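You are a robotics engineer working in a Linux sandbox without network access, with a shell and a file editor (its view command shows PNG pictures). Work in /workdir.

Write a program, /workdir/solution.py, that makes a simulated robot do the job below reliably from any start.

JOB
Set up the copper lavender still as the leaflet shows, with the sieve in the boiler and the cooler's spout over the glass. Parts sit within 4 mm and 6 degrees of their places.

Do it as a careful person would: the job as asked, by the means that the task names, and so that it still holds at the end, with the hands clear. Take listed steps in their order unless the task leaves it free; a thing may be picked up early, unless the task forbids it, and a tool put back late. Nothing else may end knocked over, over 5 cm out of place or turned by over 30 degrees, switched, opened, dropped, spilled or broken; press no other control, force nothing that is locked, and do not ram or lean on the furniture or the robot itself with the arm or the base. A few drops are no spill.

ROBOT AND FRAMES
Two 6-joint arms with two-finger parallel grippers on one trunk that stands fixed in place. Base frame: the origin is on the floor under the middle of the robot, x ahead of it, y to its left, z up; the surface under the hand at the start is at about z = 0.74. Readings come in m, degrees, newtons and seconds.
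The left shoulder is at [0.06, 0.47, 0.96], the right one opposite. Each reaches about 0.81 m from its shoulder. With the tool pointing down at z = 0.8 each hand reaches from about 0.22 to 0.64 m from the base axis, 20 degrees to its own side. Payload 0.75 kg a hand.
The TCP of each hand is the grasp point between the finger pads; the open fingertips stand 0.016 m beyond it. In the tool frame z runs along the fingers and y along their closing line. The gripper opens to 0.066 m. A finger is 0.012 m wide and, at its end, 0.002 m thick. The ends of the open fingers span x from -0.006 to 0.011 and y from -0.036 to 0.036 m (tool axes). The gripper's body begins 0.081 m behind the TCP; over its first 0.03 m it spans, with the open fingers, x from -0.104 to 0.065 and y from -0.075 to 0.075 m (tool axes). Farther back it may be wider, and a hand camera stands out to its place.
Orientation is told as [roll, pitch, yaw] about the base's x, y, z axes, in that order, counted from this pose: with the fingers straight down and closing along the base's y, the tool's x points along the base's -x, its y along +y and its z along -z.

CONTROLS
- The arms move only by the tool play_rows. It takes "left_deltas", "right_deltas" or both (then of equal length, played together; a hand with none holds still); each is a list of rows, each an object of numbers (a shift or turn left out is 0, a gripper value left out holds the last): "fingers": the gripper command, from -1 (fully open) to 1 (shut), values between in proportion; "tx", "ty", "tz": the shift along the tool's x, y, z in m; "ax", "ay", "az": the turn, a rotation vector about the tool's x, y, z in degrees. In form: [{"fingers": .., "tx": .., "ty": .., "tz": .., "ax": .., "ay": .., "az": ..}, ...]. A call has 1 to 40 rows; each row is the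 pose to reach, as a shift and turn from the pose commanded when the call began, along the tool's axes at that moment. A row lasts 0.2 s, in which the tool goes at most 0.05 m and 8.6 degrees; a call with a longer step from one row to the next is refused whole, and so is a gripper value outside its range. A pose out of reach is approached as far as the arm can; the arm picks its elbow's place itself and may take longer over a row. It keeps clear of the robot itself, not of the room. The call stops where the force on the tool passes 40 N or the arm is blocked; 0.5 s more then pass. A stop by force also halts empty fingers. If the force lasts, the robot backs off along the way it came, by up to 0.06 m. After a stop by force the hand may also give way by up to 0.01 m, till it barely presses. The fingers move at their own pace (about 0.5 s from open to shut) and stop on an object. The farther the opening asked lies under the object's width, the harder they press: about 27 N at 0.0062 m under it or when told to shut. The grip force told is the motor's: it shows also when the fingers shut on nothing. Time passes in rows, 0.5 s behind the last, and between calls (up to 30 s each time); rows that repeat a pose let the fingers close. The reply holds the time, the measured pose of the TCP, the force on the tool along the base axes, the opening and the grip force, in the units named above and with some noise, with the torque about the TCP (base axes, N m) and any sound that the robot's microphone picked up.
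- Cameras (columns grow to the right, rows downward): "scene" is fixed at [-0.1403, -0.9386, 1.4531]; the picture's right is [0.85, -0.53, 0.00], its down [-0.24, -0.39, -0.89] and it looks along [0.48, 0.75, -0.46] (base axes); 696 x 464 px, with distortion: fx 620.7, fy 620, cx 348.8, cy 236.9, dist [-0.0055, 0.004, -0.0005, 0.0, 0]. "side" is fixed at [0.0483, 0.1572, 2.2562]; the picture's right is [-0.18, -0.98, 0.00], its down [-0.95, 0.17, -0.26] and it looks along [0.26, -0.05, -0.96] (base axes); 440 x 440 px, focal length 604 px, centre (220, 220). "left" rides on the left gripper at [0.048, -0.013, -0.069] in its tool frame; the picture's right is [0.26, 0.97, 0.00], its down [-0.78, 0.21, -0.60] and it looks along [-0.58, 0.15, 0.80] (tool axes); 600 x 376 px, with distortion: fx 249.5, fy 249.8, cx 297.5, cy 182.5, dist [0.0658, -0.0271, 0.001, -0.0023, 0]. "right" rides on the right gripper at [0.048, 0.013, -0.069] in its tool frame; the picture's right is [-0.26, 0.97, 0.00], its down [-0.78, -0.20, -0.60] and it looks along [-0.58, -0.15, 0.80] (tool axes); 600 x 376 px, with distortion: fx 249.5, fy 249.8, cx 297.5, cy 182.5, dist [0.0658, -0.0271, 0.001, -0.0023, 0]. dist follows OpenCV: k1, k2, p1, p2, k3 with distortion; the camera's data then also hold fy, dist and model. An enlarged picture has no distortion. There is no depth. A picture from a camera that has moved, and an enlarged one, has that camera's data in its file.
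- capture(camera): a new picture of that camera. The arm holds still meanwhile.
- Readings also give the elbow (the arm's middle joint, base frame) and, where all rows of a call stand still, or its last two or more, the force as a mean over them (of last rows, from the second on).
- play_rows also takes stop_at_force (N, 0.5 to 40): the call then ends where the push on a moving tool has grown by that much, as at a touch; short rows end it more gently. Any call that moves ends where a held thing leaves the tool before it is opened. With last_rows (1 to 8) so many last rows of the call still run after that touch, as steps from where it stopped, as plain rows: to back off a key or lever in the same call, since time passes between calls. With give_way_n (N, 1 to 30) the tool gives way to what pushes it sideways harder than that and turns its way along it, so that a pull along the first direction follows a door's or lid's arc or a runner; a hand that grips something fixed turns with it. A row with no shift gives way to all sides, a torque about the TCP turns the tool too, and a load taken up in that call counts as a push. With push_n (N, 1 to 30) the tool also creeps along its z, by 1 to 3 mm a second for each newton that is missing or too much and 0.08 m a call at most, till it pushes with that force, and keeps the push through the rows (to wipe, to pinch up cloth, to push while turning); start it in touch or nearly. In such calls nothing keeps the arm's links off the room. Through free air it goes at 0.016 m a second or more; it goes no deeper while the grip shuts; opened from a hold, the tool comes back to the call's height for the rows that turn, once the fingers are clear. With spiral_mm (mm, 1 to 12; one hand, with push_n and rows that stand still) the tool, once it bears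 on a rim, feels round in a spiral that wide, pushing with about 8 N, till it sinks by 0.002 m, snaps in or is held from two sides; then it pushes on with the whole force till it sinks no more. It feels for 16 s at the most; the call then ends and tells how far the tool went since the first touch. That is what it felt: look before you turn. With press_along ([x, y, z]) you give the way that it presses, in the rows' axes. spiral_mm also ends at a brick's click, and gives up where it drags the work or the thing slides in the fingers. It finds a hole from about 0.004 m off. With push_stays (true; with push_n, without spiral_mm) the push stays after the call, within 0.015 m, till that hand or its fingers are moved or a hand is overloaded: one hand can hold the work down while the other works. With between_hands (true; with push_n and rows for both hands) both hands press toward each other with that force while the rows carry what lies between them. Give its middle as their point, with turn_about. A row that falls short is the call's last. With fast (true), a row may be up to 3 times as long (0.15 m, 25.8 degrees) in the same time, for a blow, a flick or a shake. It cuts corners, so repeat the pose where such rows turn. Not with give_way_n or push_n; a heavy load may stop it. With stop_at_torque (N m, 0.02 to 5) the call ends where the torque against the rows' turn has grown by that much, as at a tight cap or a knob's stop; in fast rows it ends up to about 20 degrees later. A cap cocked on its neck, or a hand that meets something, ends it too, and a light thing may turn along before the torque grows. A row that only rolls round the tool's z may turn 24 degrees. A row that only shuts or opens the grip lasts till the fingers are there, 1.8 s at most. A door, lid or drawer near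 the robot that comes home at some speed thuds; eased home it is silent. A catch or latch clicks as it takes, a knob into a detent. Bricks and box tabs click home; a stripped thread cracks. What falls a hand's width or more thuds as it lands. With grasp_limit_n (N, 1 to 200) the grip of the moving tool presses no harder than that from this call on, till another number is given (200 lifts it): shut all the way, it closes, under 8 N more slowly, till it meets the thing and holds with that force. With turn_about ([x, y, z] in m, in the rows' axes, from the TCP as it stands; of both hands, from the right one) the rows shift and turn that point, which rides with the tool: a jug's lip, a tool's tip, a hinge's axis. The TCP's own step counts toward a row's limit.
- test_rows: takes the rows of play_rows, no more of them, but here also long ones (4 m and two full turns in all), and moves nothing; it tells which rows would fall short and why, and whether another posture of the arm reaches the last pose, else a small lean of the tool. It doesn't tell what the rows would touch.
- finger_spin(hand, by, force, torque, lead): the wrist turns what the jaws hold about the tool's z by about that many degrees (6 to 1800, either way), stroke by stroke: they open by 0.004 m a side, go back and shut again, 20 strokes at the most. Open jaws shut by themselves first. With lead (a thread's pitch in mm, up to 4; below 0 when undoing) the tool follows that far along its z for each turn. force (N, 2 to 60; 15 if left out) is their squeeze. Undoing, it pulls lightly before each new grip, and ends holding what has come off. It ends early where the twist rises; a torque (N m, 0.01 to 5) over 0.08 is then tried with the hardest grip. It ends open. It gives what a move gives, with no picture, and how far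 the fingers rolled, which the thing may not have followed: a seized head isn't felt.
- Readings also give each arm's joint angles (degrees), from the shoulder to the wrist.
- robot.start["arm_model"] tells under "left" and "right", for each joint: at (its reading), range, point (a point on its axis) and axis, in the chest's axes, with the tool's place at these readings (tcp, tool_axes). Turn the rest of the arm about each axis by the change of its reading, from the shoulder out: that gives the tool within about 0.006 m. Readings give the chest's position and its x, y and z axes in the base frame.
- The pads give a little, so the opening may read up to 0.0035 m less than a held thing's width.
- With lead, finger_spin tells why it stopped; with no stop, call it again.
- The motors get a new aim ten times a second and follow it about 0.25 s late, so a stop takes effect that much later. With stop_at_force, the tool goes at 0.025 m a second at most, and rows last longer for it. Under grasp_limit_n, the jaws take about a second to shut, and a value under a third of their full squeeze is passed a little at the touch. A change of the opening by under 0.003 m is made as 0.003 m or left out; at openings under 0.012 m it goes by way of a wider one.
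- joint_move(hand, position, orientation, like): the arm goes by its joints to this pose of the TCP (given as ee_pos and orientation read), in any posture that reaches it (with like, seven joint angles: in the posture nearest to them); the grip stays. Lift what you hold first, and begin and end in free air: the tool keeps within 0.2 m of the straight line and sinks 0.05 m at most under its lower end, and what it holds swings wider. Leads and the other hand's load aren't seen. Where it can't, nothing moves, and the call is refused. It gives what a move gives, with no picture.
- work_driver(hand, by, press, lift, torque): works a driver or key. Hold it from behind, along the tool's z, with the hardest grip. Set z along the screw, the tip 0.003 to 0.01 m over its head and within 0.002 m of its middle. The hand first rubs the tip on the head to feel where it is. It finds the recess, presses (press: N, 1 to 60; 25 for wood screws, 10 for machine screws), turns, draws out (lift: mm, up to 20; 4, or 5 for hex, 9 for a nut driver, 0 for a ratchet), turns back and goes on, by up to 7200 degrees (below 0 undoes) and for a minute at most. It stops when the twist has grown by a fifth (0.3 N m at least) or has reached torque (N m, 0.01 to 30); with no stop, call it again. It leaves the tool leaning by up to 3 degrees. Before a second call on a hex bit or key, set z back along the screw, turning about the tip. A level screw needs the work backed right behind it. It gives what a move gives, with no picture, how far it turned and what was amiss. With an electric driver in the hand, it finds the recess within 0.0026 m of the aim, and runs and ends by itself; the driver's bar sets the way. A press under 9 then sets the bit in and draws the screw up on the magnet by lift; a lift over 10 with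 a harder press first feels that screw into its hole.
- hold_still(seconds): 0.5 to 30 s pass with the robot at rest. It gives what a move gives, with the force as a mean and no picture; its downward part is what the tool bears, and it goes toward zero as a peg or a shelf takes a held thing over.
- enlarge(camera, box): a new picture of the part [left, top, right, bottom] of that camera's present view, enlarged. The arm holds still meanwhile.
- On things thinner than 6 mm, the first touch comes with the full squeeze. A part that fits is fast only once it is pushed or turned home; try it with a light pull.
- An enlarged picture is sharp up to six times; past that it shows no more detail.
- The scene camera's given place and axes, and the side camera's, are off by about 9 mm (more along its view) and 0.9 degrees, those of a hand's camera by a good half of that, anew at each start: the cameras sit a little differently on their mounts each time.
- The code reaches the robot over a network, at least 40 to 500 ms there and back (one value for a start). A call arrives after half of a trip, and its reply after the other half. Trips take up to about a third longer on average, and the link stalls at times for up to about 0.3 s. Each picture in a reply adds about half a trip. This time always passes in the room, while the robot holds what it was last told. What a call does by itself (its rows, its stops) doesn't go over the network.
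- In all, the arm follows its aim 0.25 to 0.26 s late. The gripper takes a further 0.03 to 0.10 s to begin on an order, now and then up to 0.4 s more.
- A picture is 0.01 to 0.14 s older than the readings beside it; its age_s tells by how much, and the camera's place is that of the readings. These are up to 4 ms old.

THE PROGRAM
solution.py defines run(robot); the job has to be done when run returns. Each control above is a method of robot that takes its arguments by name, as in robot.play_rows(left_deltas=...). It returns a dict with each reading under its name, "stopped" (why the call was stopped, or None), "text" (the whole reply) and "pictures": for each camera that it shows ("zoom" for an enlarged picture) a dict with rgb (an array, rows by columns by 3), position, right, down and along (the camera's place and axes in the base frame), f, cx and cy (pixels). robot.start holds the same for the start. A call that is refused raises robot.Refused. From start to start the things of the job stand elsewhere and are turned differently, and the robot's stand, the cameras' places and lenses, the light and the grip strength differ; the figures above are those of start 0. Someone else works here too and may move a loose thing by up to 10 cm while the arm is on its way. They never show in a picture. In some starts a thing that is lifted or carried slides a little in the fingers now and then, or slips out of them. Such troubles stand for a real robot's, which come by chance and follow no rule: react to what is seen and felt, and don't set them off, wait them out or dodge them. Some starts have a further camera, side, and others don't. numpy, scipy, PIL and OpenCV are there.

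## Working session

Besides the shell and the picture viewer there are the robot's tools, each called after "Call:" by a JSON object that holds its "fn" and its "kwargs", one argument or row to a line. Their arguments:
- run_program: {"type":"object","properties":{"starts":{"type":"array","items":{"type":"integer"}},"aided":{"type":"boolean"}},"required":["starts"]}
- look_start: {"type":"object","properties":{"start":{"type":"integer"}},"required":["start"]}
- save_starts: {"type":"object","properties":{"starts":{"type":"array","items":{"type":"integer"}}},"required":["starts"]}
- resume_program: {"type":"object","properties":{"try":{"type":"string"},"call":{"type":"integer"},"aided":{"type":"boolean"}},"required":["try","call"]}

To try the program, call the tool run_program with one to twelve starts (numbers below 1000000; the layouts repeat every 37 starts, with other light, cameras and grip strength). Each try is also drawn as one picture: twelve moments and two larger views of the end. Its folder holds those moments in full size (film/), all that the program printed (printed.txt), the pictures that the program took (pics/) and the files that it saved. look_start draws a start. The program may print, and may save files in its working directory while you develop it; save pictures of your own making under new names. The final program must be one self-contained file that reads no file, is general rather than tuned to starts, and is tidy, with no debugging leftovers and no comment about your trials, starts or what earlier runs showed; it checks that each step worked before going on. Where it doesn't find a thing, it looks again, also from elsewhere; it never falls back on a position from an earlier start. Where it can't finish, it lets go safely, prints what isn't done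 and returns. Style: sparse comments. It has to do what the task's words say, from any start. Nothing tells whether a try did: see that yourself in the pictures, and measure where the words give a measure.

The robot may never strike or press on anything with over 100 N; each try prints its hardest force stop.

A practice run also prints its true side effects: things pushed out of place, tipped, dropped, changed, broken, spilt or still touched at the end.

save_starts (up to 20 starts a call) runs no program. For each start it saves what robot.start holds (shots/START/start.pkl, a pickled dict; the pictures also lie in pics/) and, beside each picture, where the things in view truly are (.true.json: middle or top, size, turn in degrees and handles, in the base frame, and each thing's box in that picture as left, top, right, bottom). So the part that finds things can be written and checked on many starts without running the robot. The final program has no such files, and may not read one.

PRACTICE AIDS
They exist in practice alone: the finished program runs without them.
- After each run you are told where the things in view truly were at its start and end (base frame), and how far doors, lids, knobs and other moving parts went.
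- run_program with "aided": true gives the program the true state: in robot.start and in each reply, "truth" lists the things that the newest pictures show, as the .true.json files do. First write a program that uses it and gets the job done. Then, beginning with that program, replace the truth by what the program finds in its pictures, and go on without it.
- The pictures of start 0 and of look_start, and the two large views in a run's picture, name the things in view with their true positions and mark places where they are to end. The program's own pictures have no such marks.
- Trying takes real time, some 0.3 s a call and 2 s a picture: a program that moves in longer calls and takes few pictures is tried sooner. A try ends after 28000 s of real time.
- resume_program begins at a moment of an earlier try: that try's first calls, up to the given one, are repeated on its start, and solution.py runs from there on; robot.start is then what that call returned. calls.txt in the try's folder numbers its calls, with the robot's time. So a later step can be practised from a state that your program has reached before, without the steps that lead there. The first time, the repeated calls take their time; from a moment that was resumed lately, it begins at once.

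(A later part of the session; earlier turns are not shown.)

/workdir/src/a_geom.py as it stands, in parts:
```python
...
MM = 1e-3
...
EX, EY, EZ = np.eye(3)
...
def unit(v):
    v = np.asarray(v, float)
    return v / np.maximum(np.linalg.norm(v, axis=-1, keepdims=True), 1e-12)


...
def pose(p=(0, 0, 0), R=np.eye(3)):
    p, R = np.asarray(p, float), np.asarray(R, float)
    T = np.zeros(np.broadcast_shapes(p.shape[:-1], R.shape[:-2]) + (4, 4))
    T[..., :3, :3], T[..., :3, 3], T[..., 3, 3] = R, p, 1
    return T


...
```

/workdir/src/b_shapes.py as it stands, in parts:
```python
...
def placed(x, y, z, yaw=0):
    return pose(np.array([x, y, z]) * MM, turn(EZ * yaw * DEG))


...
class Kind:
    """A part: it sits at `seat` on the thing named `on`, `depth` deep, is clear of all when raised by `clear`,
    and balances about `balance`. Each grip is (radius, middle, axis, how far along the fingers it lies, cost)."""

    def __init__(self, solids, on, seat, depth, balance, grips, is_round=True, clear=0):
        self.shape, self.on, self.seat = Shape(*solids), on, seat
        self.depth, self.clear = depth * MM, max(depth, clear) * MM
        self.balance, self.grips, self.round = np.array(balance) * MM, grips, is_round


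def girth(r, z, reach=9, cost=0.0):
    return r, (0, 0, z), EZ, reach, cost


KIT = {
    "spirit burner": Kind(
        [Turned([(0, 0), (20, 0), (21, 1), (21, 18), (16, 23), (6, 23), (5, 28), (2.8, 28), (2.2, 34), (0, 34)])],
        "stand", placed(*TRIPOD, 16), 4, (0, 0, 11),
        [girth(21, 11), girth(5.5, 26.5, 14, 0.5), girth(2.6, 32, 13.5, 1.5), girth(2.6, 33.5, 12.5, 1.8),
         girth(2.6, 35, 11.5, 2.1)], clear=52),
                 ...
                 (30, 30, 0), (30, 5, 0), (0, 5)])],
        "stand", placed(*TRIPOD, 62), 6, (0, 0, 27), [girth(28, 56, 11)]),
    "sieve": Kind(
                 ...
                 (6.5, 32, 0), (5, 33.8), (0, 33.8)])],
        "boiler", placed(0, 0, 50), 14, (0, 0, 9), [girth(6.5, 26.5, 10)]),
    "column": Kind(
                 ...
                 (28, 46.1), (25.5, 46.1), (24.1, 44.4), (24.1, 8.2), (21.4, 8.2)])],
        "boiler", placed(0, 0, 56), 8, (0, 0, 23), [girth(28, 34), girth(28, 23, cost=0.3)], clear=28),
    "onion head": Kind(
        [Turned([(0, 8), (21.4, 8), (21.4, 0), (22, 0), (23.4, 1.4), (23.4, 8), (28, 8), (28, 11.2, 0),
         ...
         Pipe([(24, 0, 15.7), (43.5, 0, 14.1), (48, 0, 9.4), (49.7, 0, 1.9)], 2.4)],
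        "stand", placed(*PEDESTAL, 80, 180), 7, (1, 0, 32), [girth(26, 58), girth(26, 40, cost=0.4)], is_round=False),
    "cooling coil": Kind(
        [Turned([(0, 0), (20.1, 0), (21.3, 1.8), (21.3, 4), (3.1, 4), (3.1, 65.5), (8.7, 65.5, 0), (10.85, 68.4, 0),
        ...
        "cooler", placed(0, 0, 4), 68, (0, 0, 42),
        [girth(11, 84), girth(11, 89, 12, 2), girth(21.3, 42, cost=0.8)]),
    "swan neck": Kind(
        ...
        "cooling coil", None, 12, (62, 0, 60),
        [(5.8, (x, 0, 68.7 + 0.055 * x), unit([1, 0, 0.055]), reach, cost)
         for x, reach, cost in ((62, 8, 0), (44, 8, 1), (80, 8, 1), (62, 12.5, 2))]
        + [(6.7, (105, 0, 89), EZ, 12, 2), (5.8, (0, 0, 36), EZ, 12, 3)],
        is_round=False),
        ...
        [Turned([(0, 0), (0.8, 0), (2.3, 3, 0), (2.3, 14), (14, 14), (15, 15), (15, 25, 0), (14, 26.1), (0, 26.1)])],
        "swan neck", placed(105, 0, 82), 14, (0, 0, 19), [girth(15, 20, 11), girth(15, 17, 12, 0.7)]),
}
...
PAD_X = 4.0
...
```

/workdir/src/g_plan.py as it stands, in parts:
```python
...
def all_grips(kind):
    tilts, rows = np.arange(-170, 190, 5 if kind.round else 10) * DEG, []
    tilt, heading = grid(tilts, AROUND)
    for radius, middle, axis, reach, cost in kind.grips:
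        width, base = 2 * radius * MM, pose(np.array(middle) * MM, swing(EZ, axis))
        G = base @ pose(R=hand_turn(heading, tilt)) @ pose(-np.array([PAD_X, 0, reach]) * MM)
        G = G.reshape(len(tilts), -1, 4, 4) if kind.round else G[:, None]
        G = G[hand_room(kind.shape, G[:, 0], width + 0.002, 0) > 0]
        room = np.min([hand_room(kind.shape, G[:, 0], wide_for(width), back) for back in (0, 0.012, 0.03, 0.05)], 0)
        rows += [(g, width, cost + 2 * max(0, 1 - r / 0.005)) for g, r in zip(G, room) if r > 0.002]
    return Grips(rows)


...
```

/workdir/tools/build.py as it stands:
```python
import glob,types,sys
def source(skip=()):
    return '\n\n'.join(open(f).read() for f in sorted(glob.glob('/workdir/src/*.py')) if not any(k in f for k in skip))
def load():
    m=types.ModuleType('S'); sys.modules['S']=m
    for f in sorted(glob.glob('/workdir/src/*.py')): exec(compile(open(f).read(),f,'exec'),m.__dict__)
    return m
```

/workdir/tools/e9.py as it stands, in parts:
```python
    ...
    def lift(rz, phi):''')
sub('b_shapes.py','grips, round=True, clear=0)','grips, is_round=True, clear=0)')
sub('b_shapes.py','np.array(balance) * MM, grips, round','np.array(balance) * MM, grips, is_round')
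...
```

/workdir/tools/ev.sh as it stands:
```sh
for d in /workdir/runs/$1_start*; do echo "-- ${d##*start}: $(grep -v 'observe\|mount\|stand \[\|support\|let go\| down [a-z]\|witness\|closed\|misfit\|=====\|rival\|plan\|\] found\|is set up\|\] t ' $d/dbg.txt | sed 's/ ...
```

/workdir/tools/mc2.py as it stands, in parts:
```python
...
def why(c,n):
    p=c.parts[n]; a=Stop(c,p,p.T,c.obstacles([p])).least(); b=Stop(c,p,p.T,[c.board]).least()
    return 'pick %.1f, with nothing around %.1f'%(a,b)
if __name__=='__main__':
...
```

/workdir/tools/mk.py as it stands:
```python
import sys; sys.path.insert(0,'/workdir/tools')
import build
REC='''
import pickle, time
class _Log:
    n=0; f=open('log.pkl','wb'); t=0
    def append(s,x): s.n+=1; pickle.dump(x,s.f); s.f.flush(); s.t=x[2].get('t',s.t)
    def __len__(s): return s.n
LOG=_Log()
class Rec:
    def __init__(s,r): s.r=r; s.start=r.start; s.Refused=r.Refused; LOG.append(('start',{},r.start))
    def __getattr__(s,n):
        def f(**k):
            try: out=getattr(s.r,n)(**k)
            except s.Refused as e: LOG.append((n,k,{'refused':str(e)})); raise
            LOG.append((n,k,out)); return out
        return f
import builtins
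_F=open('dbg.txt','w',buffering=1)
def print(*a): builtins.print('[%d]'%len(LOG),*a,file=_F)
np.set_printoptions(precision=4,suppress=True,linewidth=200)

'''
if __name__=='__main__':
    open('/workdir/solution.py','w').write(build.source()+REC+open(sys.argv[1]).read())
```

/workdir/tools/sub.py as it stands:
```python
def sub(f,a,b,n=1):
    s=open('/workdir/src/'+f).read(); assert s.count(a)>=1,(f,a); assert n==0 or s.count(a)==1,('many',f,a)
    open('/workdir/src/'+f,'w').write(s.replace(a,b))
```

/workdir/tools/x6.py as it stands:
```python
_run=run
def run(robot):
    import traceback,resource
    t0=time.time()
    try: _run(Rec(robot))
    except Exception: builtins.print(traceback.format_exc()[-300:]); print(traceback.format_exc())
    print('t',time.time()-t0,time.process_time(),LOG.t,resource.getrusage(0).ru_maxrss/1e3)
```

```bash
cd /workdir/tools; export OMP_NUM_THREADS=1 OPENBLAS_NUM_THREADS=1; cat > e10.py <<'E'
from sub import sub
sub('b_shapes.py','''    and balances about `balance`. Each grip is (radius, middle, axis, how far along the fingers it lies, cost)."""''',
'''    and balances about `balance`."""''')
sub('b_shapes.py','''def girth(r, z, reach=9, cost=0.0):
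    return r, (0, 0, z), EZ, reach, cost
''','''# The fingers close across `axis`, `aside` from `middle`, which lies `reach` beyond the TCP.
Grip = collections.namedtuple("Grip", "radius middle axis reach cost aside", defaults=[0])


def girth(r, z, reach=9, cost=0.0):
    return Grip(r, (0, 0, z), EZ, reach, cost)


def wall(inner, outer, z, cost=4.0):
    return [Grip((outer - inner + 0.6) / 2, (0, 0, z), EZ, 12, cost, side * (inner + outer) / 2) for side in (-1, 1)]
''')
sub('b_shapes.py','[girth(28, 56, 11)]','[girth(28, 56, 11), *wall(24.1, 28, 58)]')
sub('b_shapes.py','[girth(6.5, 26.5, 10)]','''
        [girth(6.5, 26.5, 10), girth(6.5, 28, 14, 2), girth(22.9, 2, 11, 4)]''')
sub('b_shapes.py','''        "boiler", placed(0, 0, 56), 8, (0, 0, 23), [girth(28, 34), girth(28, 23, cost=0.3)], clear=28),''',
'''        "boiler", placed(0, 0, 56), 8, (0, 0, 23),
        [girth(28, 34), girth(28, 23, cost=0.3), *wall(24.1, 28, 39), *wall(21.4, 23.4, 4)], clear=28),''')
sub('b_shapes.py',''' (1, 0, 32), [girth(26, 58), girth(26, 40, cost=0.4)], is_round=False),''',''' (1, 0, 32),
        [girth(26, 58), girth(26, 40, cost=0.4), girth(26, 25, 12, 2), *wall(22.6, 25.9, 64)], is_round=False),''')
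sub('b_shapes.py','girth(21.3, 42, cost=0.8)]','girth(21.3, 42, cost=0.8), girth(21.3, 18, 12, 3)]')
sub('b_shapes.py','''        [(5.8, (x, 0, 68.7 + 0.055 * x), unit([1, 0, 0.055]), reach, cost)
         for x, reach, cost in ((62, 8, 0), (44, 8, 1), (80, 8, 1), (62, 12.5, 2))]
        + [(6.7, (105, 0, 89), EZ, 12, 2), (5.8, (0, 0, 36), EZ, 12, 3)],''','''        [Grip(5.8, (x, 0, 68.7 + 0.055 * x), unit([1, 0, 0.055]), reach, cost)
         for x, reach, cost in ((62, 8, 0), (44, 8, 1), (80, 8, 1), (62, 12.5, 2), (26, 12.5, 3))]
        + [Grip(6.7, (105, 0, 89), EZ, 12, 2), girth(5.8, 36, 12, 3), Grip(6, (135, 0, 44), EZ, 12.5, 4)],''')
sub('b_shapes.py','[girth(15, 20, 11), girth(15, 17, 12, 0.7)]','''
        [girth(15, 20, 11), girth(15, 17, 12, 0.7), girth(15, 20, 14, 3)]''')
sub('g_plan.py','''    for radius, middle, axis, reach, cost in kind.grips:''','''    for radius, middle, axis, reach, cost, aside in kind.grips:''')
sub('g_plan.py','pose(-np.array([PAD_X, 0, reach]) * MM)','pose(-np.array([PAD_X, aside, reach]) * MM)')
E
python e10.py; sed -i 's/, $/,/' ../src/b_shapes.py; python - <<'E'
from dev import *
for n,k in KIT.items():
    g=all_grips(k); print(n,g.G.shape[:2],dict(collections.Counter((g.width*1e3).round(1).tolist())))
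E
F=$(cat ../view/fails.txt); (python mc2.py 0 2 $F > ../view/mc1.txt 2>&1 & python mc2.py 1 2 $F > ../view/mc2.txt 2>&1; wait); cat ../view/mc1.txt ../view/mc2.txt | sort | grep -v FAIL | cut -c1-120;  cat ../view/mc1.txt ../view/mc2.txt | grep FAIL | sed -E 's/ start.*pick/ pick/; s/FAIL //; s/with nothing around//' | sort | tr '\n' ';'
```

```text
spirit burner (132, 36) {42.0: 72, 11.0: 8, 5.2: 52}
collecting glass (144, 36) {36.0: 144}
boiler (56, 36) {56.0: 38, 4.5: 18}
sieve (168, 36) {13.0: 96, 45.8: 72}
column (162, 36) {56.0: 144, 4.5: 16, 2.6: 2}
onion head (110, 36) {22.0: 38, 62.0: 72}
cooler (3574, 1) {52.0: 3358, 3.9: 216}
cooling coil (246, 36) {22.0: 102, 42.6: 144}
swan neck (5458, 1) {11.6: 4420, 13.4: 588, 12.0: 450}
thermometer (216, 36) {30.0: 216}
Still running in the background as job /tmp/bash_jobs.1000/c368c349b672 (pid 8293).
```

```bash
tail -n +11 /tmp/bash_jobs.1000/c368c349b672/stdout
```

```text
ok   cooling coil 227 start 1 [ 0.68 -0.16  0.77] rel [ 0.12 -0.09] axis [ 0.8  0.6 -0. ] [18.8  2.4] 19s
ok   cooling coil 87 start 16 [ 0.69 -0.18  0.77] rel [ 0.13 -0.06] axis [ 0.4  0.9 -0. ] [17.9  2.8] 19s
ok   sieve 153 start 15 [ 0.63 -0.2   0.78] rel [ 0.07 -0.08] axis [0. 0. 1.] [24.5  0.5] 4s
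ok   sieve 203 start 11 [0.5  0.   0.78] rel [-0.06  0.02] axis [ 0.3  0.8 -0.5] [11.6  0.9] 11s
ok   sieve 213 start 20 [0.39 0.29 0.75] rel [-0.17  0.36] axis [ 0.6  0.6 -0.5] [7.8] 2s
ok   sieve 263 start 24 [0.48 0.16 0.76] rel [-0.08  0.18] axis [-0.5  0.7 -0.5] [7.7] 3s
ok   sieve 293 start 28 [0.45 0.06 0.76] rel [-0.11  0.08] axis [-0.5  0.7 -0.5] [9.4] 3s
ok   sieve 53 start 3 [ 0.5  -0.15  0.78] rel [-0.06 -0.03] axis [ 0.4  0.8 -0.5] [12.7  0.8] 14s
ok   sieve 73 start 18 [0.55 0.15 0.76] rel [-0.06  0.22] axis [-0.8 -0.4 -0.5] [8.4] 3s
ok   swan neck 108 start 2 [ 0.56 -0.08  0.78] rel [ 0.   -0.06] axis [ 0.7  0.7 -0. ] [60.9 27.8  4.1] 11s
ok   swan neck 118 start 27 [ 0.54 -0.17  0.78] rel [-0.02 -0.1 ] axis [ 0.9  0.5 -0. ] [53.4 27.6  3.8] 11s
ok   swan neck 298 start 21 [ 0.61 -0.12  0.78] rel [ 0.05 -0.1 ] axis [ 0.9  0.4 -0. ] [55.9 27.3  4.1] 11s
ok   thermometer 69 start 1 [ 0.46 -0.2   0.76] rel [-0.1  -0.13] axis [-0.3  0.6  0.7] [7.5] 5s
boiler 112 pick inf,  inf 7s;boiler 122 pick inf,  inf 6s;boiler 202 pick inf,  inf 5s;boiler 212 pick inf,  inf 6s;boiler 252 pick inf,  inf 6s;boiler 262 pick inf,  inf 4s;boiler 292 pick inf,  0.7 5s;boiler 42 pick inf,  inf 6s;boiler 52 pick inf,  0.7 6s;collecting glass 171 pick inf,  0.3 15s;column 144 pick inf,  inf 15s;column 254 pick inf,  0.5 12s;column 274 pick inf,  inf 19s;column 284 pick inf,  inf 23s;column 4 pick inf,  inf 21s;column 54 pick inf,  1.1 12s;column 64 pick inf,  0.6 28s;column 84 pick inf,  3.1 15s;cooler 126 pick inf,  1.2 39s;cooler 146 pick inf,  0.6 23s;cooler 166 pick inf,  2.2 21s;cooler 206 pick inf,  2.0 23s;cooler 226 pick inf,  0.9 26s;cooler 266 pick inf,  2.2 19s;cooler 46 pick inf,  4.7 36s;cooling coil 137 pick inf,  2.6 28s;cooling coil 147 pick inf,  2.2 28s;cooling coil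 187 pick inf,  1.8 32s;cooling coil 237 pick inf,  0.6 21s;cooling coil 47 pick inf,  4.4 31s;onion head 125 pick inf,  1.6 13s;sieve 223 pick inf,  inf 20s;sieve 63 pick inf,  2.9 16s;swan neck 158 pick inf,  8.3 9s;swan neck 188 pick 5.7,  0.4 9s;swan neck 198 pick inf,  2.6 9s;swan neck 248 pick 5.6,  3.5 9s;swan neck 28 pick 16.9,  10.9 9s;swan neck 78 pick inf,  13.2 9s;swan neck 8 pick 9.1,  0.9 12s;swan neck 88 pick 12.4,  4.4 10s;thermometer 129 pick inf,  inf 29s;thermometer 189 pick inf,  0.1 29s;thermometer 19 pick inf,  0.2 24s;thermometer 249 pick inf,  0.2 28s;thermometer 259 pick inf,  0.2 28s;thermometer 299 pick inf,  0.8 27s;thermometer 49 pick inf,  0.3 28s;thermometer 79 pick inf,  5.9 23s;thermometer 99 pick inf,  1.4 30s;
```

```bash
cd /workdir/tools; export OMP_NUM_THREADS=1 OPENBLAS_NUM_THREADS=1; cp ../bak/src_019/b_shapes.py ../bak/src_019/g_plan.py ../src/; cat > e11.py <<'E'
from sub import sub
sub('b_shapes.py',' [girth(6.5, 26.5, 10)]','''
        [girth(6.5, 26.5, 10), girth(6.5, 28, 13.5, 3), girth(22.9, 2, 11, 4)]''')
sub('b_shapes.py','girth(21.3, 42, cost=0.8)]','girth(21.3, 42, cost=0.8), girth(21.3, 18, 12, 3)]')
sub('b_shapes.py','''(62, 12.5, 2))]
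        + [(6.7, (105, 0, 89), EZ, 12, 2), (5.8, (0, 0, 36), EZ, 12, 3)],''','''(62, 12.5, 2), (26, 12.5, 3))]
        + [(6.7, (105, 0, 89), EZ, 12, 2), (5.8, (0, 0, 36), EZ, 12, 3), (6, (135, 0, 44), EZ, 12.5, 4)],''')
sub('b_shapes.py',' [girth(15, 20, 11), girth(15, 17, 12, 0.7)]','''
        [girth(15, 20, 11), girth(15, 17, 12, 0.7), girth(15, 20, 13.5, 3)]''')
E
python e11.py; F="227 87 153 203 213 263 293 53 73 108 118 298 69"; (python mc2.py 0 2 $F > ../view/mc1.txt 2>&1 & python mc2.py 1 2 $F > ../view/mc2.txt 2>&1; wait); cat ../view/mc1.txt ../view/mc2.txt | sort | sed -E 's/start.*\] \[/[/' | cut -c1-120
python plant.py $(seq 0 36) > ../view/pl_new.txt 2>&1; grep -c . ../view/pl_new.txt; grep "FAIL\|Error" ../view/pl_new.txt
```

```text
ok   cooling coil 227 [18.8  2.4] 17s
ok   cooling coil 87 [17.9  2.8] 18s
ok   sieve 153 [25.8  0.5] 3s
ok   sieve 203 [11.6  0.9] 10s
ok   sieve 213 [9.1] 2s
ok   sieve 263 [8.9] 3s
ok   sieve 293 [12.3] 13s
ok   sieve 53 [12.7  0.8] 14s
ok   sieve 73 [9.6] 3s
ok   swan neck 108 [60.9 27.8  4.1] 12s
ok   swan neck 118 [53.4 27.6  3.8] 12s
ok   swan neck 298 [55.9 27.3  4.1] 10s
ok   thermometer 69 [7.8] 5s
428
```

```bash
cd /workdir/tools; grep -v "s$" ../view/pl_new.txt | sed -E 's/^[0-9]+ //; s/ +(left|right) .* cost ([0-9.]+) width ([0-9]+).*/ w\3/' | sort | uniq -c; awk '{for(i=1;i<NF;i++) if($i=="cost" && $(i+1)>9) print}' ../view/pl_new.txt | cut -c1-110 | head -30; cd ..; python tools/mk.py tools/x6.py
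```

```text
      2 HEMMED cooling coil
     39 boiler w56
     37 collecting glass w36
     38 column w56
     48 cooler w52
     39 cooling coil w22
     33 onion head w22
      4 onion head w62
     38 sieve w13
     37 spirit burner w5
     37 swan neck w12
     39 thermometer w30
1 spirit burner  right seat cost 10.1 width 5 tilts 33u 35u drop 0.003 [ 81. -79.] [ 45. -15.]
15 spirit burner  right seat cost 9.8 width 5 tilts 35u 35u drop 0.003 [47. -4.] [62. -3.]
15 thermometer  right set down [ 0.51 -0.51  0.75] tilt 90 cost 12.6 width 30 tilts 40o 50u drop 0.0 [116. -26
18 spirit burner  right seat cost 16.1 width 5 tilts 50o 50o drop 0.019 [100.  54.] [ 49. 144.]
20 spirit burner  left seat cost 11.0 width 5 tilts 40u 40u drop 0.009 [102. 110.] [50. 17.]
21 spirit burner  left seat cost 12.7 width 5 tilts 40u 40u drop 0.009 [ 42. -30.] [ 65. -25.]
26 cooler  right set down [0.34 0.   0.74] tilt 0 cost 10.5 width 52 tilts 40u 40u drop 0.0 [ 39. -30.] [  73.
27 spirit burner  right seat cost 9.4 width 5 tilts 35u 35u drop 0.003 [71. -8.] [46.  3.]
29 cooler  right set down [ 0.52 -0.51  0.74] tilt 0 cost 9.1 width 52 tilts 40u 40u drop 0.0 [ 53. -46.] [ 12
31 thermometer  right set down [0.33 0.09 0.75] tilt 90 cost 12.3 width 30 tilts 40o 50u drop 0.0 [117. -28.] 
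34 spirit burner  right seat cost 14.7 width 5 tilts 40u 40u drop 0.009 [38. -4.] [50. -9.]
34 column  left set down [0.38 0.   0.74] tilt 0 cost 9.6 width 56 tilts 45u 45u drop 0.0 [51. 40.] [ 80. 108.
35 spirit burner  left seat cost 16.3 width 5 tilts 50o 50o drop 0.019 [78. 69.] [ 45. 148.]
```

Call:
{"fn": "run_program", "kwargs": {
  "starts": [201,205,209,213,217,221,225,229,238,253]
}}

```text
start 201: the program ran to its end; ended at 944 s after 521 calls; force stops 0; side effects: none; picture: runs/020_start201/film.png
truly, at the start (base frame, m): spirit burner middle [0.366, 0.118, 0.762], turned -39.0 degrees; boiler middle [0.645, 0.155, 0.784], turned -90.0 degrees; sieve middle [0.376, 0.006, 0.764], turned 64.0 degrees; column middle [0.54, 0.064, 0.775], turned -126.0 degrees; onion head middle [0.493, 0.242, 0.776], turned -114.0 degrees; cooler middle [0.648, -0.322, 0.788], turned 125.0 degrees; cooling coil middle [0.689, -0.166, 0.799], turned -172.0 degrees; swan neck middle [0.597, -0.41, 0.802], turned 180.0 degrees; thermometer middle [0.385, -0.364, 0.753], turned -23.0 degrees; collecting glass middle [0.43, -0.228, 0.776], turned -85.0 degrees; still stand middle [0.56, -0.12, 0.795], turned -90.0 degrees; lavender still board middle [0.55, -0.12, 0.772], turned -90.0 degrees
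truly, at the end (base frame, m): spirit burner middle [0.579, -0.055, 0.785], turned -73.0 degrees; boiler middle [0.579, -0.056, 0.846], turned -85.0 degrees; sieve middle [0.58, -0.055, 0.881], turned 3.0 degrees; column middle [0.579, -0.056, 0.893], turned -116.0 degrees; onion head middle [0.579, -0.056, 0.938], turned 168.0 degrees; cooler middle [0.566, -0.19, 0.868], turned -91.0 degrees; cooling coil middle [0.58, -0.19, 0.883], turned -140.0 degrees; swan neck middle [0.579, -0.123, 0.966], turned -89.0 degrees; thermometer middle [0.578, -0.086, 1.013], turned -141.0 degrees; collecting glass middle [0.52, -0.191, 0.792], turned -87.0 degrees
truly, parts that move: brown carton back top flap turns from 90 (shut) to 0 (open) degrees: 0 at the start, 0 to 0 on the way, 0 at the end; brown carton front top flap turns from 90 (shut) to 0 (open) degrees: 0 at the start, 0 to 0 on the way, 0 at the end; brown carton left top flap turns from 90 (shut) to 0 (open) degrees: 0 at the start, 0 to 0 on the way, 0 at the end

start 205: the program ran to its end; ended at 907 s after 531 calls; force stops 0; side effects: none; picture: runs/020_start205/film.png
truly, at the start (base frame, m): spirit burner middle [0.45, 0.151, 0.769], turned -146.0 degrees; boiler middle [0.655, 0.261, 0.784], turned 105.0 degrees; sieve middle [0.344, 0.226, 0.757], turned 158.0 degrees; column middle [0.553, 0.106, 0.775], turned -175.0 degrees; onion head middle [0.503, 0.268, 0.782], turned -87.0 degrees; cooler middle [0.613, -0.301, 0.788], turned 79.0 degrees; cooling coil middle [0.419, -0.465, 0.761], turned -180.0 degrees; swan neck middle [0.597, -0.36, 0.802], turned 180.0 degrees; thermometer middle [0.335, -0.063, 0.753], turned 17.0 degrees; collecting glass middle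 [0.425, -0.154, 0.776], turned 44.0 degrees; still stand middle [0.56, -0.07, 0.795], turned -90.0 degrees; lavender still board middle [0.55, -0.07, 0.772], turned -90.0 degrees
truly, at the end (base frame, m): spirit burner middle [0.578, -0.005, 0.785], turned 174.0 degrees; boiler middle [0.578, -0.006, 0.846], turned 99.0 degrees; sieve middle [0.579, -0.005, 0.881], turned 87.0 degrees; column middle [0.578, -0.006, 0.893], turned 165.0 degrees; onion head middle [0.578, -0.006, 0.938], turned -52.0 degrees; cooler middle [0.565, -0.14, 0.868], turned -91.0 degrees; cooling coil middle [0.578, -0.14, 0.883], turned -118.0 degrees; swan neck middle [0.577, -0.073, 0.966], turned -90.0 degrees; thermometer middle [0.578, -0.036, 1.013], turned -9.0 degrees; collecting glass middle [0.521, -0.14, 0.792], turned 36.0 degrees
truly, parts that move: brown carton back top flap turns from 90 (shut) to 0 (open) degrees: 0 at the start, 0 to 0 on the way, 0 at the end; brown carton front top flap turns from 90 (shut) to 0 (open) degrees: 0 at the start, 0 to 0 on the way, 0 at the end; brown carton left top flap turns from 90 (shut) to 0 (open) degrees: 0 at the start, 0 to 0 on the way, 0 at the end

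start 209: the program ran to its end; ended at 943 s after 496 calls; force stops 0; side effects: none; picture: runs/020_start209/film.png
truly, at the start (base frame, m): spirit burner middle [0.399, 0.121, 0.769], turned -132.0 degrees; boiler middle [0.645, 0.255, 0.784], turned -90.0 degrees; sieve middle [0.4, 0.262, 0.769], turned -110.0 degrees; column middle [0.638, 0.155, 0.775], turned 101.0 degrees; onion head middle [0.53, 0.255, 0.782], turned -90.0 degrees; cooler middle [0.653, -0.258, 0.788], turned -86.0 degrees; cooling coil middle [0.407, -0.411, 0.761], turned 178.0 degrees; swan neck middle [0.597, -0.31, 0.802], turned 180.0 degrees; thermometer middle [0.492, -0.224, 0.765], turned -72.0 degrees; collecting glass middle [0.423, -0.03, 0.776], turned -40.0 degrees; still stand middle [0.56, -0.02, 0.795], turned -90.0 degrees; lavender still board middle [0.55, -0.02, 0.772], turned -90.0 degrees
truly, at the end (base frame, m): spirit burner middle [0.578, 0.045, 0.785], turned -115.0 degrees; boiler middle [0.579, 0.044, 0.846], turned -118.0 degrees; sieve middle [0.579, 0.043, 0.881], turned -76.0 degrees; column middle [0.579, 0.045, 0.893], turned 89.0 degrees; onion head middle [0.58, 0.045, 0.938], turned -65.0 degrees; cooler middle [0.566, -0.089, 0.868], turned -91.0 degrees; cooling coil middle [0.58, -0.089, 0.883], turned -77.0 degrees; swan neck middle [0.581, -0.021, 0.966], turned -90.0 degrees; thermometer middle [0.582, 0.017, 1.013], turned -2.0 degrees; collecting glass middle [0.521, -0.089, 0.792], turned -53.0 degrees
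truly, parts that move: brown carton left top flap turns from 90 (shut) to 0 (open) degrees: 0 at the start, 0 to 0 on the way, 0 at the end; brown carton front top flap turns from 90 (shut) to 0 (open) degrees: 0 at the start, 0 to 0 on the way, 0 at the end; brown carton back top flap turns from 90 (shut) to 0 (open) degrees: 0 at the start, 0 to 0 on the way, 0 at the end

start 213: the program ran to its end; ended at 1123 s after 533 calls; force stops 0; side effects: none; picture: runs/020_start213/film.png
truly, at the start (base frame, m): spirit burner middle [0.378, 0.052, 0.765], turned -45.0 degrees; boiler middle [0.666, 0.229, 0.784], turned 86.0 degrees; sieve middle [0.353, 0.262, 0.757], turned 111.0 degrees; column middle [0.566, 0.16, 0.775], turned 19.0 degrees; onion head middle [0.53, 0.255, 0.782], turned -90.0 degrees; cooler middle [0.661, -0.238, 0.788], turned -157.0 degrees; cooling coil middle [0.528, -0.206, 0.799], turned -19.0 degrees; swan neck middle [0.597, -0.31, 0.802], turned 180.0 degrees; thermometer middle [0.472, -0.291, 0.765], turned 20.0 degrees; collecting glass middle [0.331, -0.019, 0.757], turned 88.0 degrees; still stand middle [0.56, -0.02, 0.795], turned -90.0 degrees; lavender still board middle [0.55, -0.02, 0.772], turned -90.0 degrees
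truly, at the end (base frame, m): spirit burner middle [0.578, 0.044, 0.785], turned 31.0 degrees; boiler middle [0.579, 0.044, 0.846], turned 62.0 degrees; sieve middle [0.58, 0.044, 0.881], turned 156.0 degrees; column middle [0.579, 0.045, 0.893], turned 4.0 degrees; onion head middle [0.579, 0.045, 0.938], turned -61.0 degrees; cooler middle [0.565, -0.091, 0.868], turned -89.0 degrees; cooling coil middle [0.579, -0.091, 0.883], turned -33.0 degrees; swan neck middle [0.58, -0.023, 0.966], turned -90.0 degrees; thermometer middle [0.58, 0.016, 1.013], turned 56.0 degrees; collecting glass middle [0.521, -0.09, 0.792], turned -54.0 degrees
truly, parts that move: brown carton front top flap turns from 90 (shut) to 0 (open) degrees: 0 at the start, 0 to 0 on the way, 0 at the end; brown carton back top flap turns from 90 (shut) to 0 (open) degrees: 0 at the start, 0 to 0 on the way, 0 at the end; brown carton left wall turns from 90 (shut) to 0 (open) degrees: 2 at the start, 2 to 2 on the way, 2 at the end

start 217: the program ran to its end; ended at 1040 s after 553 calls; force stops 0; side effects: none; picture: runs/020_start217/film.png
truly, at the start (base frame, m): spirit burner middle [0.432, 0.144, 0.769], turned -73.0 degrees; boiler middle [0.581, 0.406, 0.784], turned -140.0 degrees; sieve middle [0.367, 0.129, 0.757], turned -8.0 degrees; column middle [0.651, 0.262, 0.775], turned -165.0 degrees; onion head middle [0.375, 0.428, 0.775], turned -162.0 degrees; cooler middle [0.577, -0.117, 0.788], turned -170.0 degrees; cooling coil middle [0.55, -0.307, 0.761], turned 2.0 degrees; swan neck middle [0.598, -0.21, 0.802], turned -180.0 degrees; thermometer middle [0.402, -0.134, 0.765], turned 157.0 degrees; collecting glass middle [0.406, 0.003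, 0.776], turned -86.0 degrees; still stand middle [0.56, 0.08, 0.795], turned -90.0 degrees; lavender still board middle [0.55, 0.08, 0.772], turned -90.0 degrees
truly, at the end (base frame, m): spirit burner middle [0.578, 0.145, 0.785], turned -65.0 degrees; boiler middle [0.578, 0.144, 0.846], turned -159.0 degrees; sieve middle [0.58, 0.144, 0.881], turned 2.0 degrees; column middle [0.579, 0.145, 0.893], turned 176.0 degrees; onion head middle [0.579, 0.145, 0.938], turned -133.0 degrees; cooler middle [0.566, 0.01, 0.868], turned -89.0 degrees; cooling coil middle [0.579, 0.011, 0.883], turned 138.0 degrees; swan neck middle [0.579, 0.079, 0.966], turned -90.0 degrees; thermometer middle [0.578, 0.116, 1.013], turned -156.0 degrees; collecting glass middle [0.521, 0.009, 0.792], turned -76.0 degrees
truly, parts that move: brown carton left top flap turns from 90 (shut) to 0 (open) degrees: 0 at the start, 0 to 0 on the way, 0 at the end; brown carton back top flap turns from 90 (shut) to 0 (open) degrees: 0 at the start, 0 to 0 on the way, 0 at the end

start 221: the program ran to its end; ended at 687 s after 306 calls; force stops 0; side effects: none; picture: runs/020_start221/film.png
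truly, at the start (base frame, m): spirit burner middle [0.365, -0.141, 0.757], turned 76.0 degrees; boiler middle [0.645, 0.055, 0.784], turned -90.0 degrees; sieve middle [0.363, 0.084, 0.757], turned -175.0 degrees; column middle [0.59, -0.037, 0.775], turned -90.0 degrees; onion head middle [0.451, 0.118, 0.782], turned 79.0 degrees; cooler middle [0.667, -0.436, 0.788], turned 157.0 degrees; cooling coil middle [0.682, -0.21, 0.799], turned -38.0 degrees; swan neck middle [0.598, -0.51, 0.802], turned -180.0 degrees; thermometer middle [0.442, -0.3, 0.765], turned 151.0 degrees; collecting glass middle [0.329, -0.489, 0.757], turned -91.0 degrees; still stand middle [0.56, -0.22, 0.795], turned -90.0 degrees; lavender still board middle [0.55, -0.22, 0.772], turned -90.0 degrees
truly, at the end (base frame, m): spirit burner middle [0.578, -0.155, 0.785], turned 56.0 degrees; boiler middle [0.645, 0.055, 0.784], turned -90.0 degrees; sieve middle [0.363, 0.084, 0.757], turned -175.0 degrees; column middle [0.59, -0.037, 0.775], turned -90.0 degrees; onion head middle [0.451, 0.118, 0.782], turned 79.0 degrees; cooler middle [0.667, -0.436, 0.788], turned 157.0 degrees; cooling coil middle [0.45, 0.0, 0.799], turned -14.0 degrees; swan neck middle [0.598, -0.51, 0.802], turned 180.0 degrees; thermometer middle [0.442, -0.3, 0.765], turned 151.0 degrees; collecting glass middle [0.329, -0.489, 0.757], turned -91.0 degrees
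truly, parts that move: brown carton back top flap turns from 90 (shut) to 0 (open) degrees: 0 at the start, 0 to 0 on the way, 0 at the end

start 225: the program ran to its end; ended at 1204 s after 664 calls; force stops 0; side effects: none; picture: runs/020_start225/film.png
truly, at the start (base frame, m): spirit burner middle [0.363, -0.041, 0.757], turned 42.0 degrees; boiler middle [0.655, 0.123, 0.784], turned -32.0 degrees; sieve middle [0.377, 0.072, 0.765], turned 111.0 degrees; column middle [0.534, 0.073, 0.775], turned 101.0 degrees; onion head middle [0.519, 0.304, 0.765], turned -141.0 degrees; cooler middle [0.614, -0.332, 0.788], turned -178.0 degrees; cooling coil middle [0.539, -0.321, 0.799], turned -80.0 degrees; swan neck middle [0.597, -0.41, 0.802], turned 180.0 degrees; thermometer middle [0.4, -0.228, 0.765], turned -136.0 degrees; collecting glass middle [0.399, -0.142, 0.776], turned 55.0 degrees; still stand middle [0.56, -0.12, 0.795], turned -90.0 degrees; lavender still board middle [0.55, -0.12, 0.772], turned -90.0 degrees; carton leaflet middle [0.826, -0.32, 0.873], turned 90.0 degrees
truly, at the end (base frame, m): spirit burner middle [0.578, -0.056, 0.785], turned -127.0 degrees; boiler middle [0.578, -0.056, 0.846], turned -35.0 degrees; column middle [0.579, -0.056, 0.893], turned 135.0 degrees; onion head middle [0.579, -0.056, 0.938], turned -1.0 degrees; cooler middle [0.565, -0.189, 0.868], turned -90.0 degrees; cooling coil middle [0.578, -0.188, 0.883], turned -84.0 degrees; swan neck middle [0.579, -0.122, 0.966], turned -90.0 degrees; thermometer middle [0.58, -0.084, 1.013], turned -93.0 degrees; collecting glass middle [0.521, -0.189, 0.792], turned 47.0 degrees
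truly, parts that move: brown carton back top flap turns from 90 (shut) to 0 (open) degrees: 0 at the start, 0 to 0 on the way, 0 at the end; brown carton front top flap turns from 90 (shut) to 0 (open) degrees: 0 at the start, 0 to 0 on the way, 0 at the end; brown carton left top flap turns from 90 (shut) to 0 (open) degrees: 0 at the start, 0 to 0 on the way, 0 at the end

start 229: the program ran to its end; ended at 1230 s after 661 calls; force stops 0; side effects: none; picture: runs/020_start229/film.png
truly, at the start (base frame, m): spirit burner middle [0.442, 0.011, 0.769], turned 1.0 degrees; boiler middle [0.656, 0.305, 0.784], turned -60.0 degrees; sieve middle [0.401, 0.222, 0.769], turned 150.0 degrees; column middle [0.59, 0.163, 0.775], turned -90.0 degrees; onion head middle [0.542, 0.268, 0.782], turned -4.0 degrees; cooler middle [0.547, -0.423, 0.768], turned 174.0 degrees; cooling coil middle [0.569, -0.252, 0.799], turned -167.0 degrees; swan neck middle [0.597, -0.31, 0.802], turned 180.0 degrees; thermometer middle [0.422, -0.348, 0.765], turned -75.0 degrees; collecting glass middle [0.33, -0.144, 0.757], turned 93.0 degrees; still stand middle [0.56, -0.02, 0.795], turned -90.0 degrees; lavender still board middle [0.55, -0.02, 0.772], turned -90.0 degrees
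truly, at the end (base frame, m): spirit burner middle [0.579, 0.044, 0.785], turned 18.0 degrees; boiler middle [0.579, 0.044, 0.846], turned -68.0 degrees; sieve middle [0.58, 0.044, 0.881], turned 166.0 degrees; column middle [0.58, 0.044, 0.893], turned -34.0 degrees; onion head middle [0.581, 0.045, 0.938], turned 17.0 degrees; cooler middle [0.566, -0.09, 0.868], turned -90.0 degrees; cooling coil middle [0.578, -0.089, 0.883], turned -165.0 degrees; swan neck middle [0.58, -0.022, 0.966], turned -91.0 degrees; thermometer middle [0.581, 0.015, 1.013], turned -125.0 degrees; collecting glass middle [0.521, -0.089, 0.792], turned -102.0 degrees
truly, parts that move: brown carton back top flap turns from 90 (shut) to 0 (open) degrees: 0 at the start, 0 to 0 on the way, 0 at the end; brown carton front top flap turns from 90 (shut) to 0 (open) degrees: 0 at the start, 0 to 0 on the way, 0 at the end; brown carton left top flap turns from 90 (shut) to 0 (open) degrees: 0 at the start, 0 to 0 on the way, 0 at the end

start 238: the program ran to its end; ended at 867 s after 523 calls; force stops 0; side effects: none; picture: runs/020_start238/film.png
truly, at the start (base frame, m): spirit burner middle [0.366, 0.118, 0.762], turned -39.0 degrees; boiler middle [0.645, 0.155, 0.784], turned -90.0 degrees; sieve middle [0.376, 0.006, 0.764], turned 64.0 degrees; column middle [0.54, 0.064, 0.775], turned -126.0 degrees; onion head middle [0.493, 0.242, 0.776], turned -114.0 degrees; cooler middle [0.648, -0.322, 0.788], turned 125.0 degrees; cooling coil middle [0.689, -0.166, 0.799], turned -172.0 degrees; swan neck middle [0.597, -0.41, 0.802], turned 180.0 degrees; thermometer middle [0.385, -0.364, 0.753], turned -23.0 degrees; collecting glass middle [0.43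, -0.228, 0.776], turned -85.0 degrees; still stand middle [0.56, -0.12, 0.795], turned -90.0 degrees; lavender still board middle [0.55, -0.12, 0.772], turned -90.0 degrees
truly, at the end (base frame, m): spirit burner middle [0.579, -0.055, 0.785], turned -60.0 degrees; boiler middle [0.577, -0.055, 0.846], turned -92.0 degrees; sieve middle [0.578, -0.055, 0.881], turned 6.0 degrees; column middle [0.578, -0.056, 0.893], turned -108.0 degrees; onion head middle [0.578, -0.056, 0.938], turned 163.0 degrees; cooler middle [0.565, -0.19, 0.868], turned -88.0 degrees; cooling coil middle [0.579, -0.19, 0.883], turned -133.0 degrees; swan neck middle [0.579, -0.123, 0.966], turned -89.0 degrees; thermometer middle [0.578, -0.086, 1.013], turned 53.0 degrees; collecting glass middle [0.52, -0.19, 0.792], turned -87.0 degrees
truly, parts that move: brown carton back top flap turns from 90 (shut) to 0 (open) degrees: 0 at the start, 0 to 0 on the way, 0 at the end; brown carton front top flap turns from 90 (shut) to 0 (open) degrees: 0 at the start, 0 to 0 on the way, 0 at the end; brown carton left top flap turns from 90 (shut) to 0 (open) degrees: 0 at the start, 0 to 0 on the way, 0 at the end

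start 253: the program ran to its end; ended at 922 s after 492 calls; force stops 0; side effects: none; picture: runs/020_start253/film.png
truly, at the start (base frame, m): spirit burner middle [0.371, 0.12, 0.763], turned -48.0 degrees; boiler middle [0.639, 0.3, 0.784], turned 71.0 degrees; sieve middle [0.451, 0.293, 0.769], turned 42.0 degrees; column middle [0.642, 0.18, 0.775], turned 35.0 degrees; onion head middle [0.528, 0.165, 0.782], turned 7.0 degrees; cooler middle [0.63, -0.231, 0.788], turned 162.0 degrees; cooling coil middle [0.545, -0.21, 0.799], turned -90.0 degrees; swan neck middle [0.597, -0.31, 0.802], turned 180.0 degrees; thermometer middle [0.332, -0.319, 0.753], turned 59.0 degrees; collecting glass middle [0.349, -0.017, 0.764], turned 134.0 degrees; still stand middle [0.56, -0.02, 0.795], turned -90.0 degrees; lavender still board middle [0.55, -0.02, 0.772], turned -90.0 degrees
truly, at the end (base frame, m): spirit burner middle [0.579, 0.045, 0.785], turned 47.0 degrees; boiler middle [0.579, 0.044, 0.846], turned 43.0 degrees; sieve middle [0.579, 0.044, 0.881], turned 74.0 degrees; column middle [0.578, 0.045, 0.893], turned 21.0 degrees; onion head middle [0.578, 0.045, 0.938], turned 43.0 degrees; cooler middle [0.565, -0.091, 0.868], turned -89.0 degrees; cooling coil middle [0.579, -0.092, 0.883], turned -84.0 degrees; swan neck middle [0.579, -0.023, 0.966], turned -90.0 degrees; thermometer middle [0.579, 0.015, 1.013], turned -154.0 degrees; collecting glass middle [0.52, -0.089, 0.792], turned 114.0 degrees
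truly, parts that move: brown carton left top flap turns from 90 (shut) to 0 (open) degrees: 0 at the start, 0 to 0 on the way, 0 at the end; brown carton front top flap turns from 90 (shut) to 0 (open) degrees: 0 at the start, 0 to 0 on the way, 0 at the end; brown carton back top flap turns from 90 (shut) to 0 (open) degrees: 0 at the start, 0 to 0 on the way, 0 at the end
```

```bash
cd /workdir; sh tools/ev.sh 020 8; echo; grep -v 'observe\|mount\|stand \[\|support\|witness' runs/020_start221/dbg.txt | cut -c1-170 | head -70; grep "sieve" runs/020_start225/dbg.txt | grep "misfit\|let go\|====="
```

```text
-- 201: [256] the column isn't where it was;
-- 205: [66] the fingers didn't close well on the spirit burner;[91] the spirit burner has shifted;[128] the collecting glass has shifted;
-- 209: 
-- 213: [194] the boiler isn't where it was;[250] the sieve has shifted;[456] the swan neck has shifted;
-- 217: [369] the right arm LOST;
-- 221: [138] the right arm stopped: out of reach;[151] the right arm stopped: out of reach;[163] the right arm stopped: out of reach;[164] it found no way there; nothing moved;[165] it found no way there; nothing moved;[173] the right arm stopped: out of reach;[183] the right arm stopped: out of reach;[196] the right arm stopped: out of reach;
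-- 225: [70] the right arm LOST;[105] the right arm LOST;[206] the right arm LOST;[398] the onion head has shifted;[402] the onion head can't be made out;[405] the onion head has shifted;[409] the onion head has shifted;[527] the right arm LOST;
-- 229: [110] the collecting glass has shifted;[273] the left arm LOST;[280] no grip brings the column to its place;[403] the column has shifted;[487] the cooler has shifted;[533] the cooling coil has shifted;[584] the swan neck has shifted;
-- 238: [105] the fingers didn't close well on the spirit burner;
-- 253: [74] the spirit burner has shifted;

[49] found cooler 0.63 [ 0.69  -0.413  0.788] tilt 0 [-0.  0.  1.] 
[49] found boiler 0.59 [0.624 0.075 0.784] tilt 0 [ 0. -0.  1.] 
[49] found sieve 0.54 [0.339 0.079 0.757] tilt 0 [-0. -0.  1.] 
[49] found column 0.53 [ 0.577 -0.022  0.775] tilt 0 [0. 0. 1.] 
[49] found spirit burner 0.53 [ 0.361 -0.146  0.757] tilt 0 [-0.  0.  1.] 
[49] found onion head 0.49 [0.423 0.121 0.782] tilt 0 [-0. -0.  1.] 
[49] found cooling coil 0.48 [ 0.684 -0.186  0.799] tilt 0 [-0.  0.  1.] 
[49] found thermometer 0.46 [ 0.456 -0.298  0.759] tilt 1 [-0.  0.  1.] 
[49] found collecting glass 0.55 [ 0.357 -0.495  0.759] tilt 91 [ 1.   0.1 -0. ] unsure
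[55] found spirit burner 0.59 [ 0.362 -0.145  0.757] tilt 0 [-0.  0.  1.] 
[61] found cooling coil 0.47 [ 0.685 -0.186  0.799] tilt 0 [ 0. -0.  1.] 
[61] ===== cooling coil aside 98.0
[61] plan cooling coil  right set down [0.43 0.   0.75] tilt 0 cost 7.1 width 22 tilts 35o 35o drop 0.0 [ 55. 141.] [ 82. 140.]
[73] closed cooling coil 0.0212 25.9 [-0.7 -0.6 -2.4 -0.2  0.3  0.2]
[81] let go cooling coil [-0.9  1.1 -0.2  0.1  0.   0. ]
[90] found spirit burner 0.59 [ 0.362 -0.145  0.757] tilt 0 [0. 0. 1.] 
[90] ===== spirit burner  151.7
[90] plan spirit burner  right seat cost 2.5 width 5 tilts 10u 10u drop 0.0 [105.  -7.] [49. -4.]
[104] closed spirit burner 0.0046 5.7 [-1.6 -1.6 -0.1 -0.1  0.3 -0.2]
[121] down spirit burner 0.0 [ 0.6 -0.2  0.6  0.   0.1  0.2]
[121] let go spirit burner [ 0.6 -0.2  0.6  0.   0.1  0.2]
[126] misfit spirit burner [ 0.7 -0.2  0.2  0.2 -0.3  0. ] True
[132] found collecting glass 0.45 [ 0.356 -0.495  0.759] tilt 90 [-1.  -0.1 -0. ] unsure
[135] found collecting glass 0.45 [ 0.356 -0.496  0.759] tilt 91 [-1.  -0.1 -0. ] 
[135] ===== collecting glass  222.0
[135] plan collecting glass  right seat cost 11.8 width 36 tilts 18o 75u drop 0.0 [152.  94.] [ 97. 140.]
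[138] the right arm stopped: out of reach
[145] found collecting glass 0.49 [ 0.357 -0.495  0.759] tilt 88 [-1.  -0.1  0. ] unsure
[148] found collecting glass 0.49 [ 0.356 -0.495  0.758] tilt 90 [-1.  -0.1 -0. ] 
[148] ===== collecting glass  258.6
[148] plan collecting glass  right seat cost 13.4 width 36 tilts 18o 75u drop 0.0 [152.  94.] [ 97. 140.]
[151] the right arm stopped: out of reach
[158] found collecting glass 0.53 [ 0.357 -0.495  0.758] tilt 90 [-1.  -0.1 -0. ] 
[158] ===== collecting glass  293.7
[158] plan collecting glass  right seat cost 14.7 width 36 tilts 18o 75u drop 0.0 [152.  94.] [ 97. 140.]
[163] the right arm stopped: out of reach
[164] it found no way there; nothing moved
[165] it found no way there; nothing moved
[171] found collecting glass 0.52 [ 0.357 -0.495  0.758] tilt 90 [-1.  -0.1 -0. ] 
[171] ===== collecting glass  320.3
[171] plan collecting glass  right seat cost 16.9 width 36 tilts 18o 75u drop 0.0 [152.  92.] [ 97. 140.]
[173] the right arm stopped: out of reach
[181] found collecting glass 0.54 [ 0.357 -0.495  0.758] tilt 90 [-1.  -0.1 -0. ] 
[181] ===== collecting glass  349.5
[181] plan collecting glass  right seat cost 17.5 width 36 tilts 18o 75u drop 0.0 [152.  95.] [ 97. 140.]
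[183] the right arm stopped: out of reach
[190] found collecting glass 0.46 [ 0.358 -0.495  0.758] tilt 90 [-1.  -0.1 -0. ] unsure
[193] found collecting glass 0.54 [ 0.357 -0.495  0.758] tilt 90 [-1.  -0.1 -0. ] 
[193] ===== collecting glass  380.6
[193] plan collecting glass  right seat cost 19.3 width 36 tilts 18o 75u drop 0.0 [152.  95.] [ 97. 140.]
[196] the right arm stopped: out of reach
[203] found collecting glass 0.48 [ 0.357 -0.495  0.758] tilt 90 [-1.  -0.1 -0. ] 
[203] ===== collecting glass  406.8
[203] plan collecting glass  right seat cost 20.5 width 36 tilts 18o 75u drop 0.0 [152.  95.] [ 97. 140.]
[205] the right arm stopped: out of reach
[212] found collecting glass 0.55 [ 0.357 -0.495  0.758] tilt 90 [-1.  -0.1 -0. ] 
[212] ===== collecting glass  431.1
[212] plan collecting glass  right seat cost 22.1 width 36 tilts 18o 75u drop 0.0 [152.  95.] [ 97. 140.]
[215] the right arm stopped: out of reach
[222] found collecting glass 0.51 [ 0.357 -0.495  0.758] tilt 90 [-1.  -0.1 -0. ] unsure
[225] found collecting glass 0.49 [ 0.357 -0.495  0.758] tilt 90 [-1.  -0.1 -0. ] unsure
[228] found collecting glass 0.48 [ 0.357 -0.495  0.758] tilt 90 [-1.  -0.1 -0. ] 
[228] ===== collecting glass  470.6
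[228] plan collecting glass  right seat cost 23.9 width 36 tilts 18o 75u drop 0.0 [152.  93.] [ 97. 140.]
[231] the right arm stopped: out of reach
[238] found collecting glass 0.51 [ 0.357 -0.495  0.759] tilt 90 [-1.  -0.1  0. ] unsure
[241] found collecting glass 0.48 [ 0.357 -0.495  0.758] tilt 90 [-1.  -0.1 -0. ] 
[241] ===== collecting glass  504.6
[241] plan collecting glass  right seat cost 25.4 width 36 tilts 18o 75u drop 0.0 [152.  93.] [ 97. 140.]
[243] the right arm stopped: out of reach
[296] ===== sieve  569.1
[322] let go sieve [ 0.9  0.6  0.5 -0.3 -0.   0. ]
[328] misfit sieve [ 0.9  1.   0.3 -0.4  0.1  0. ] True
[664] misfit sieve [ 0.6  0.4  1.1 -0.2 -0.   0. ] True
```

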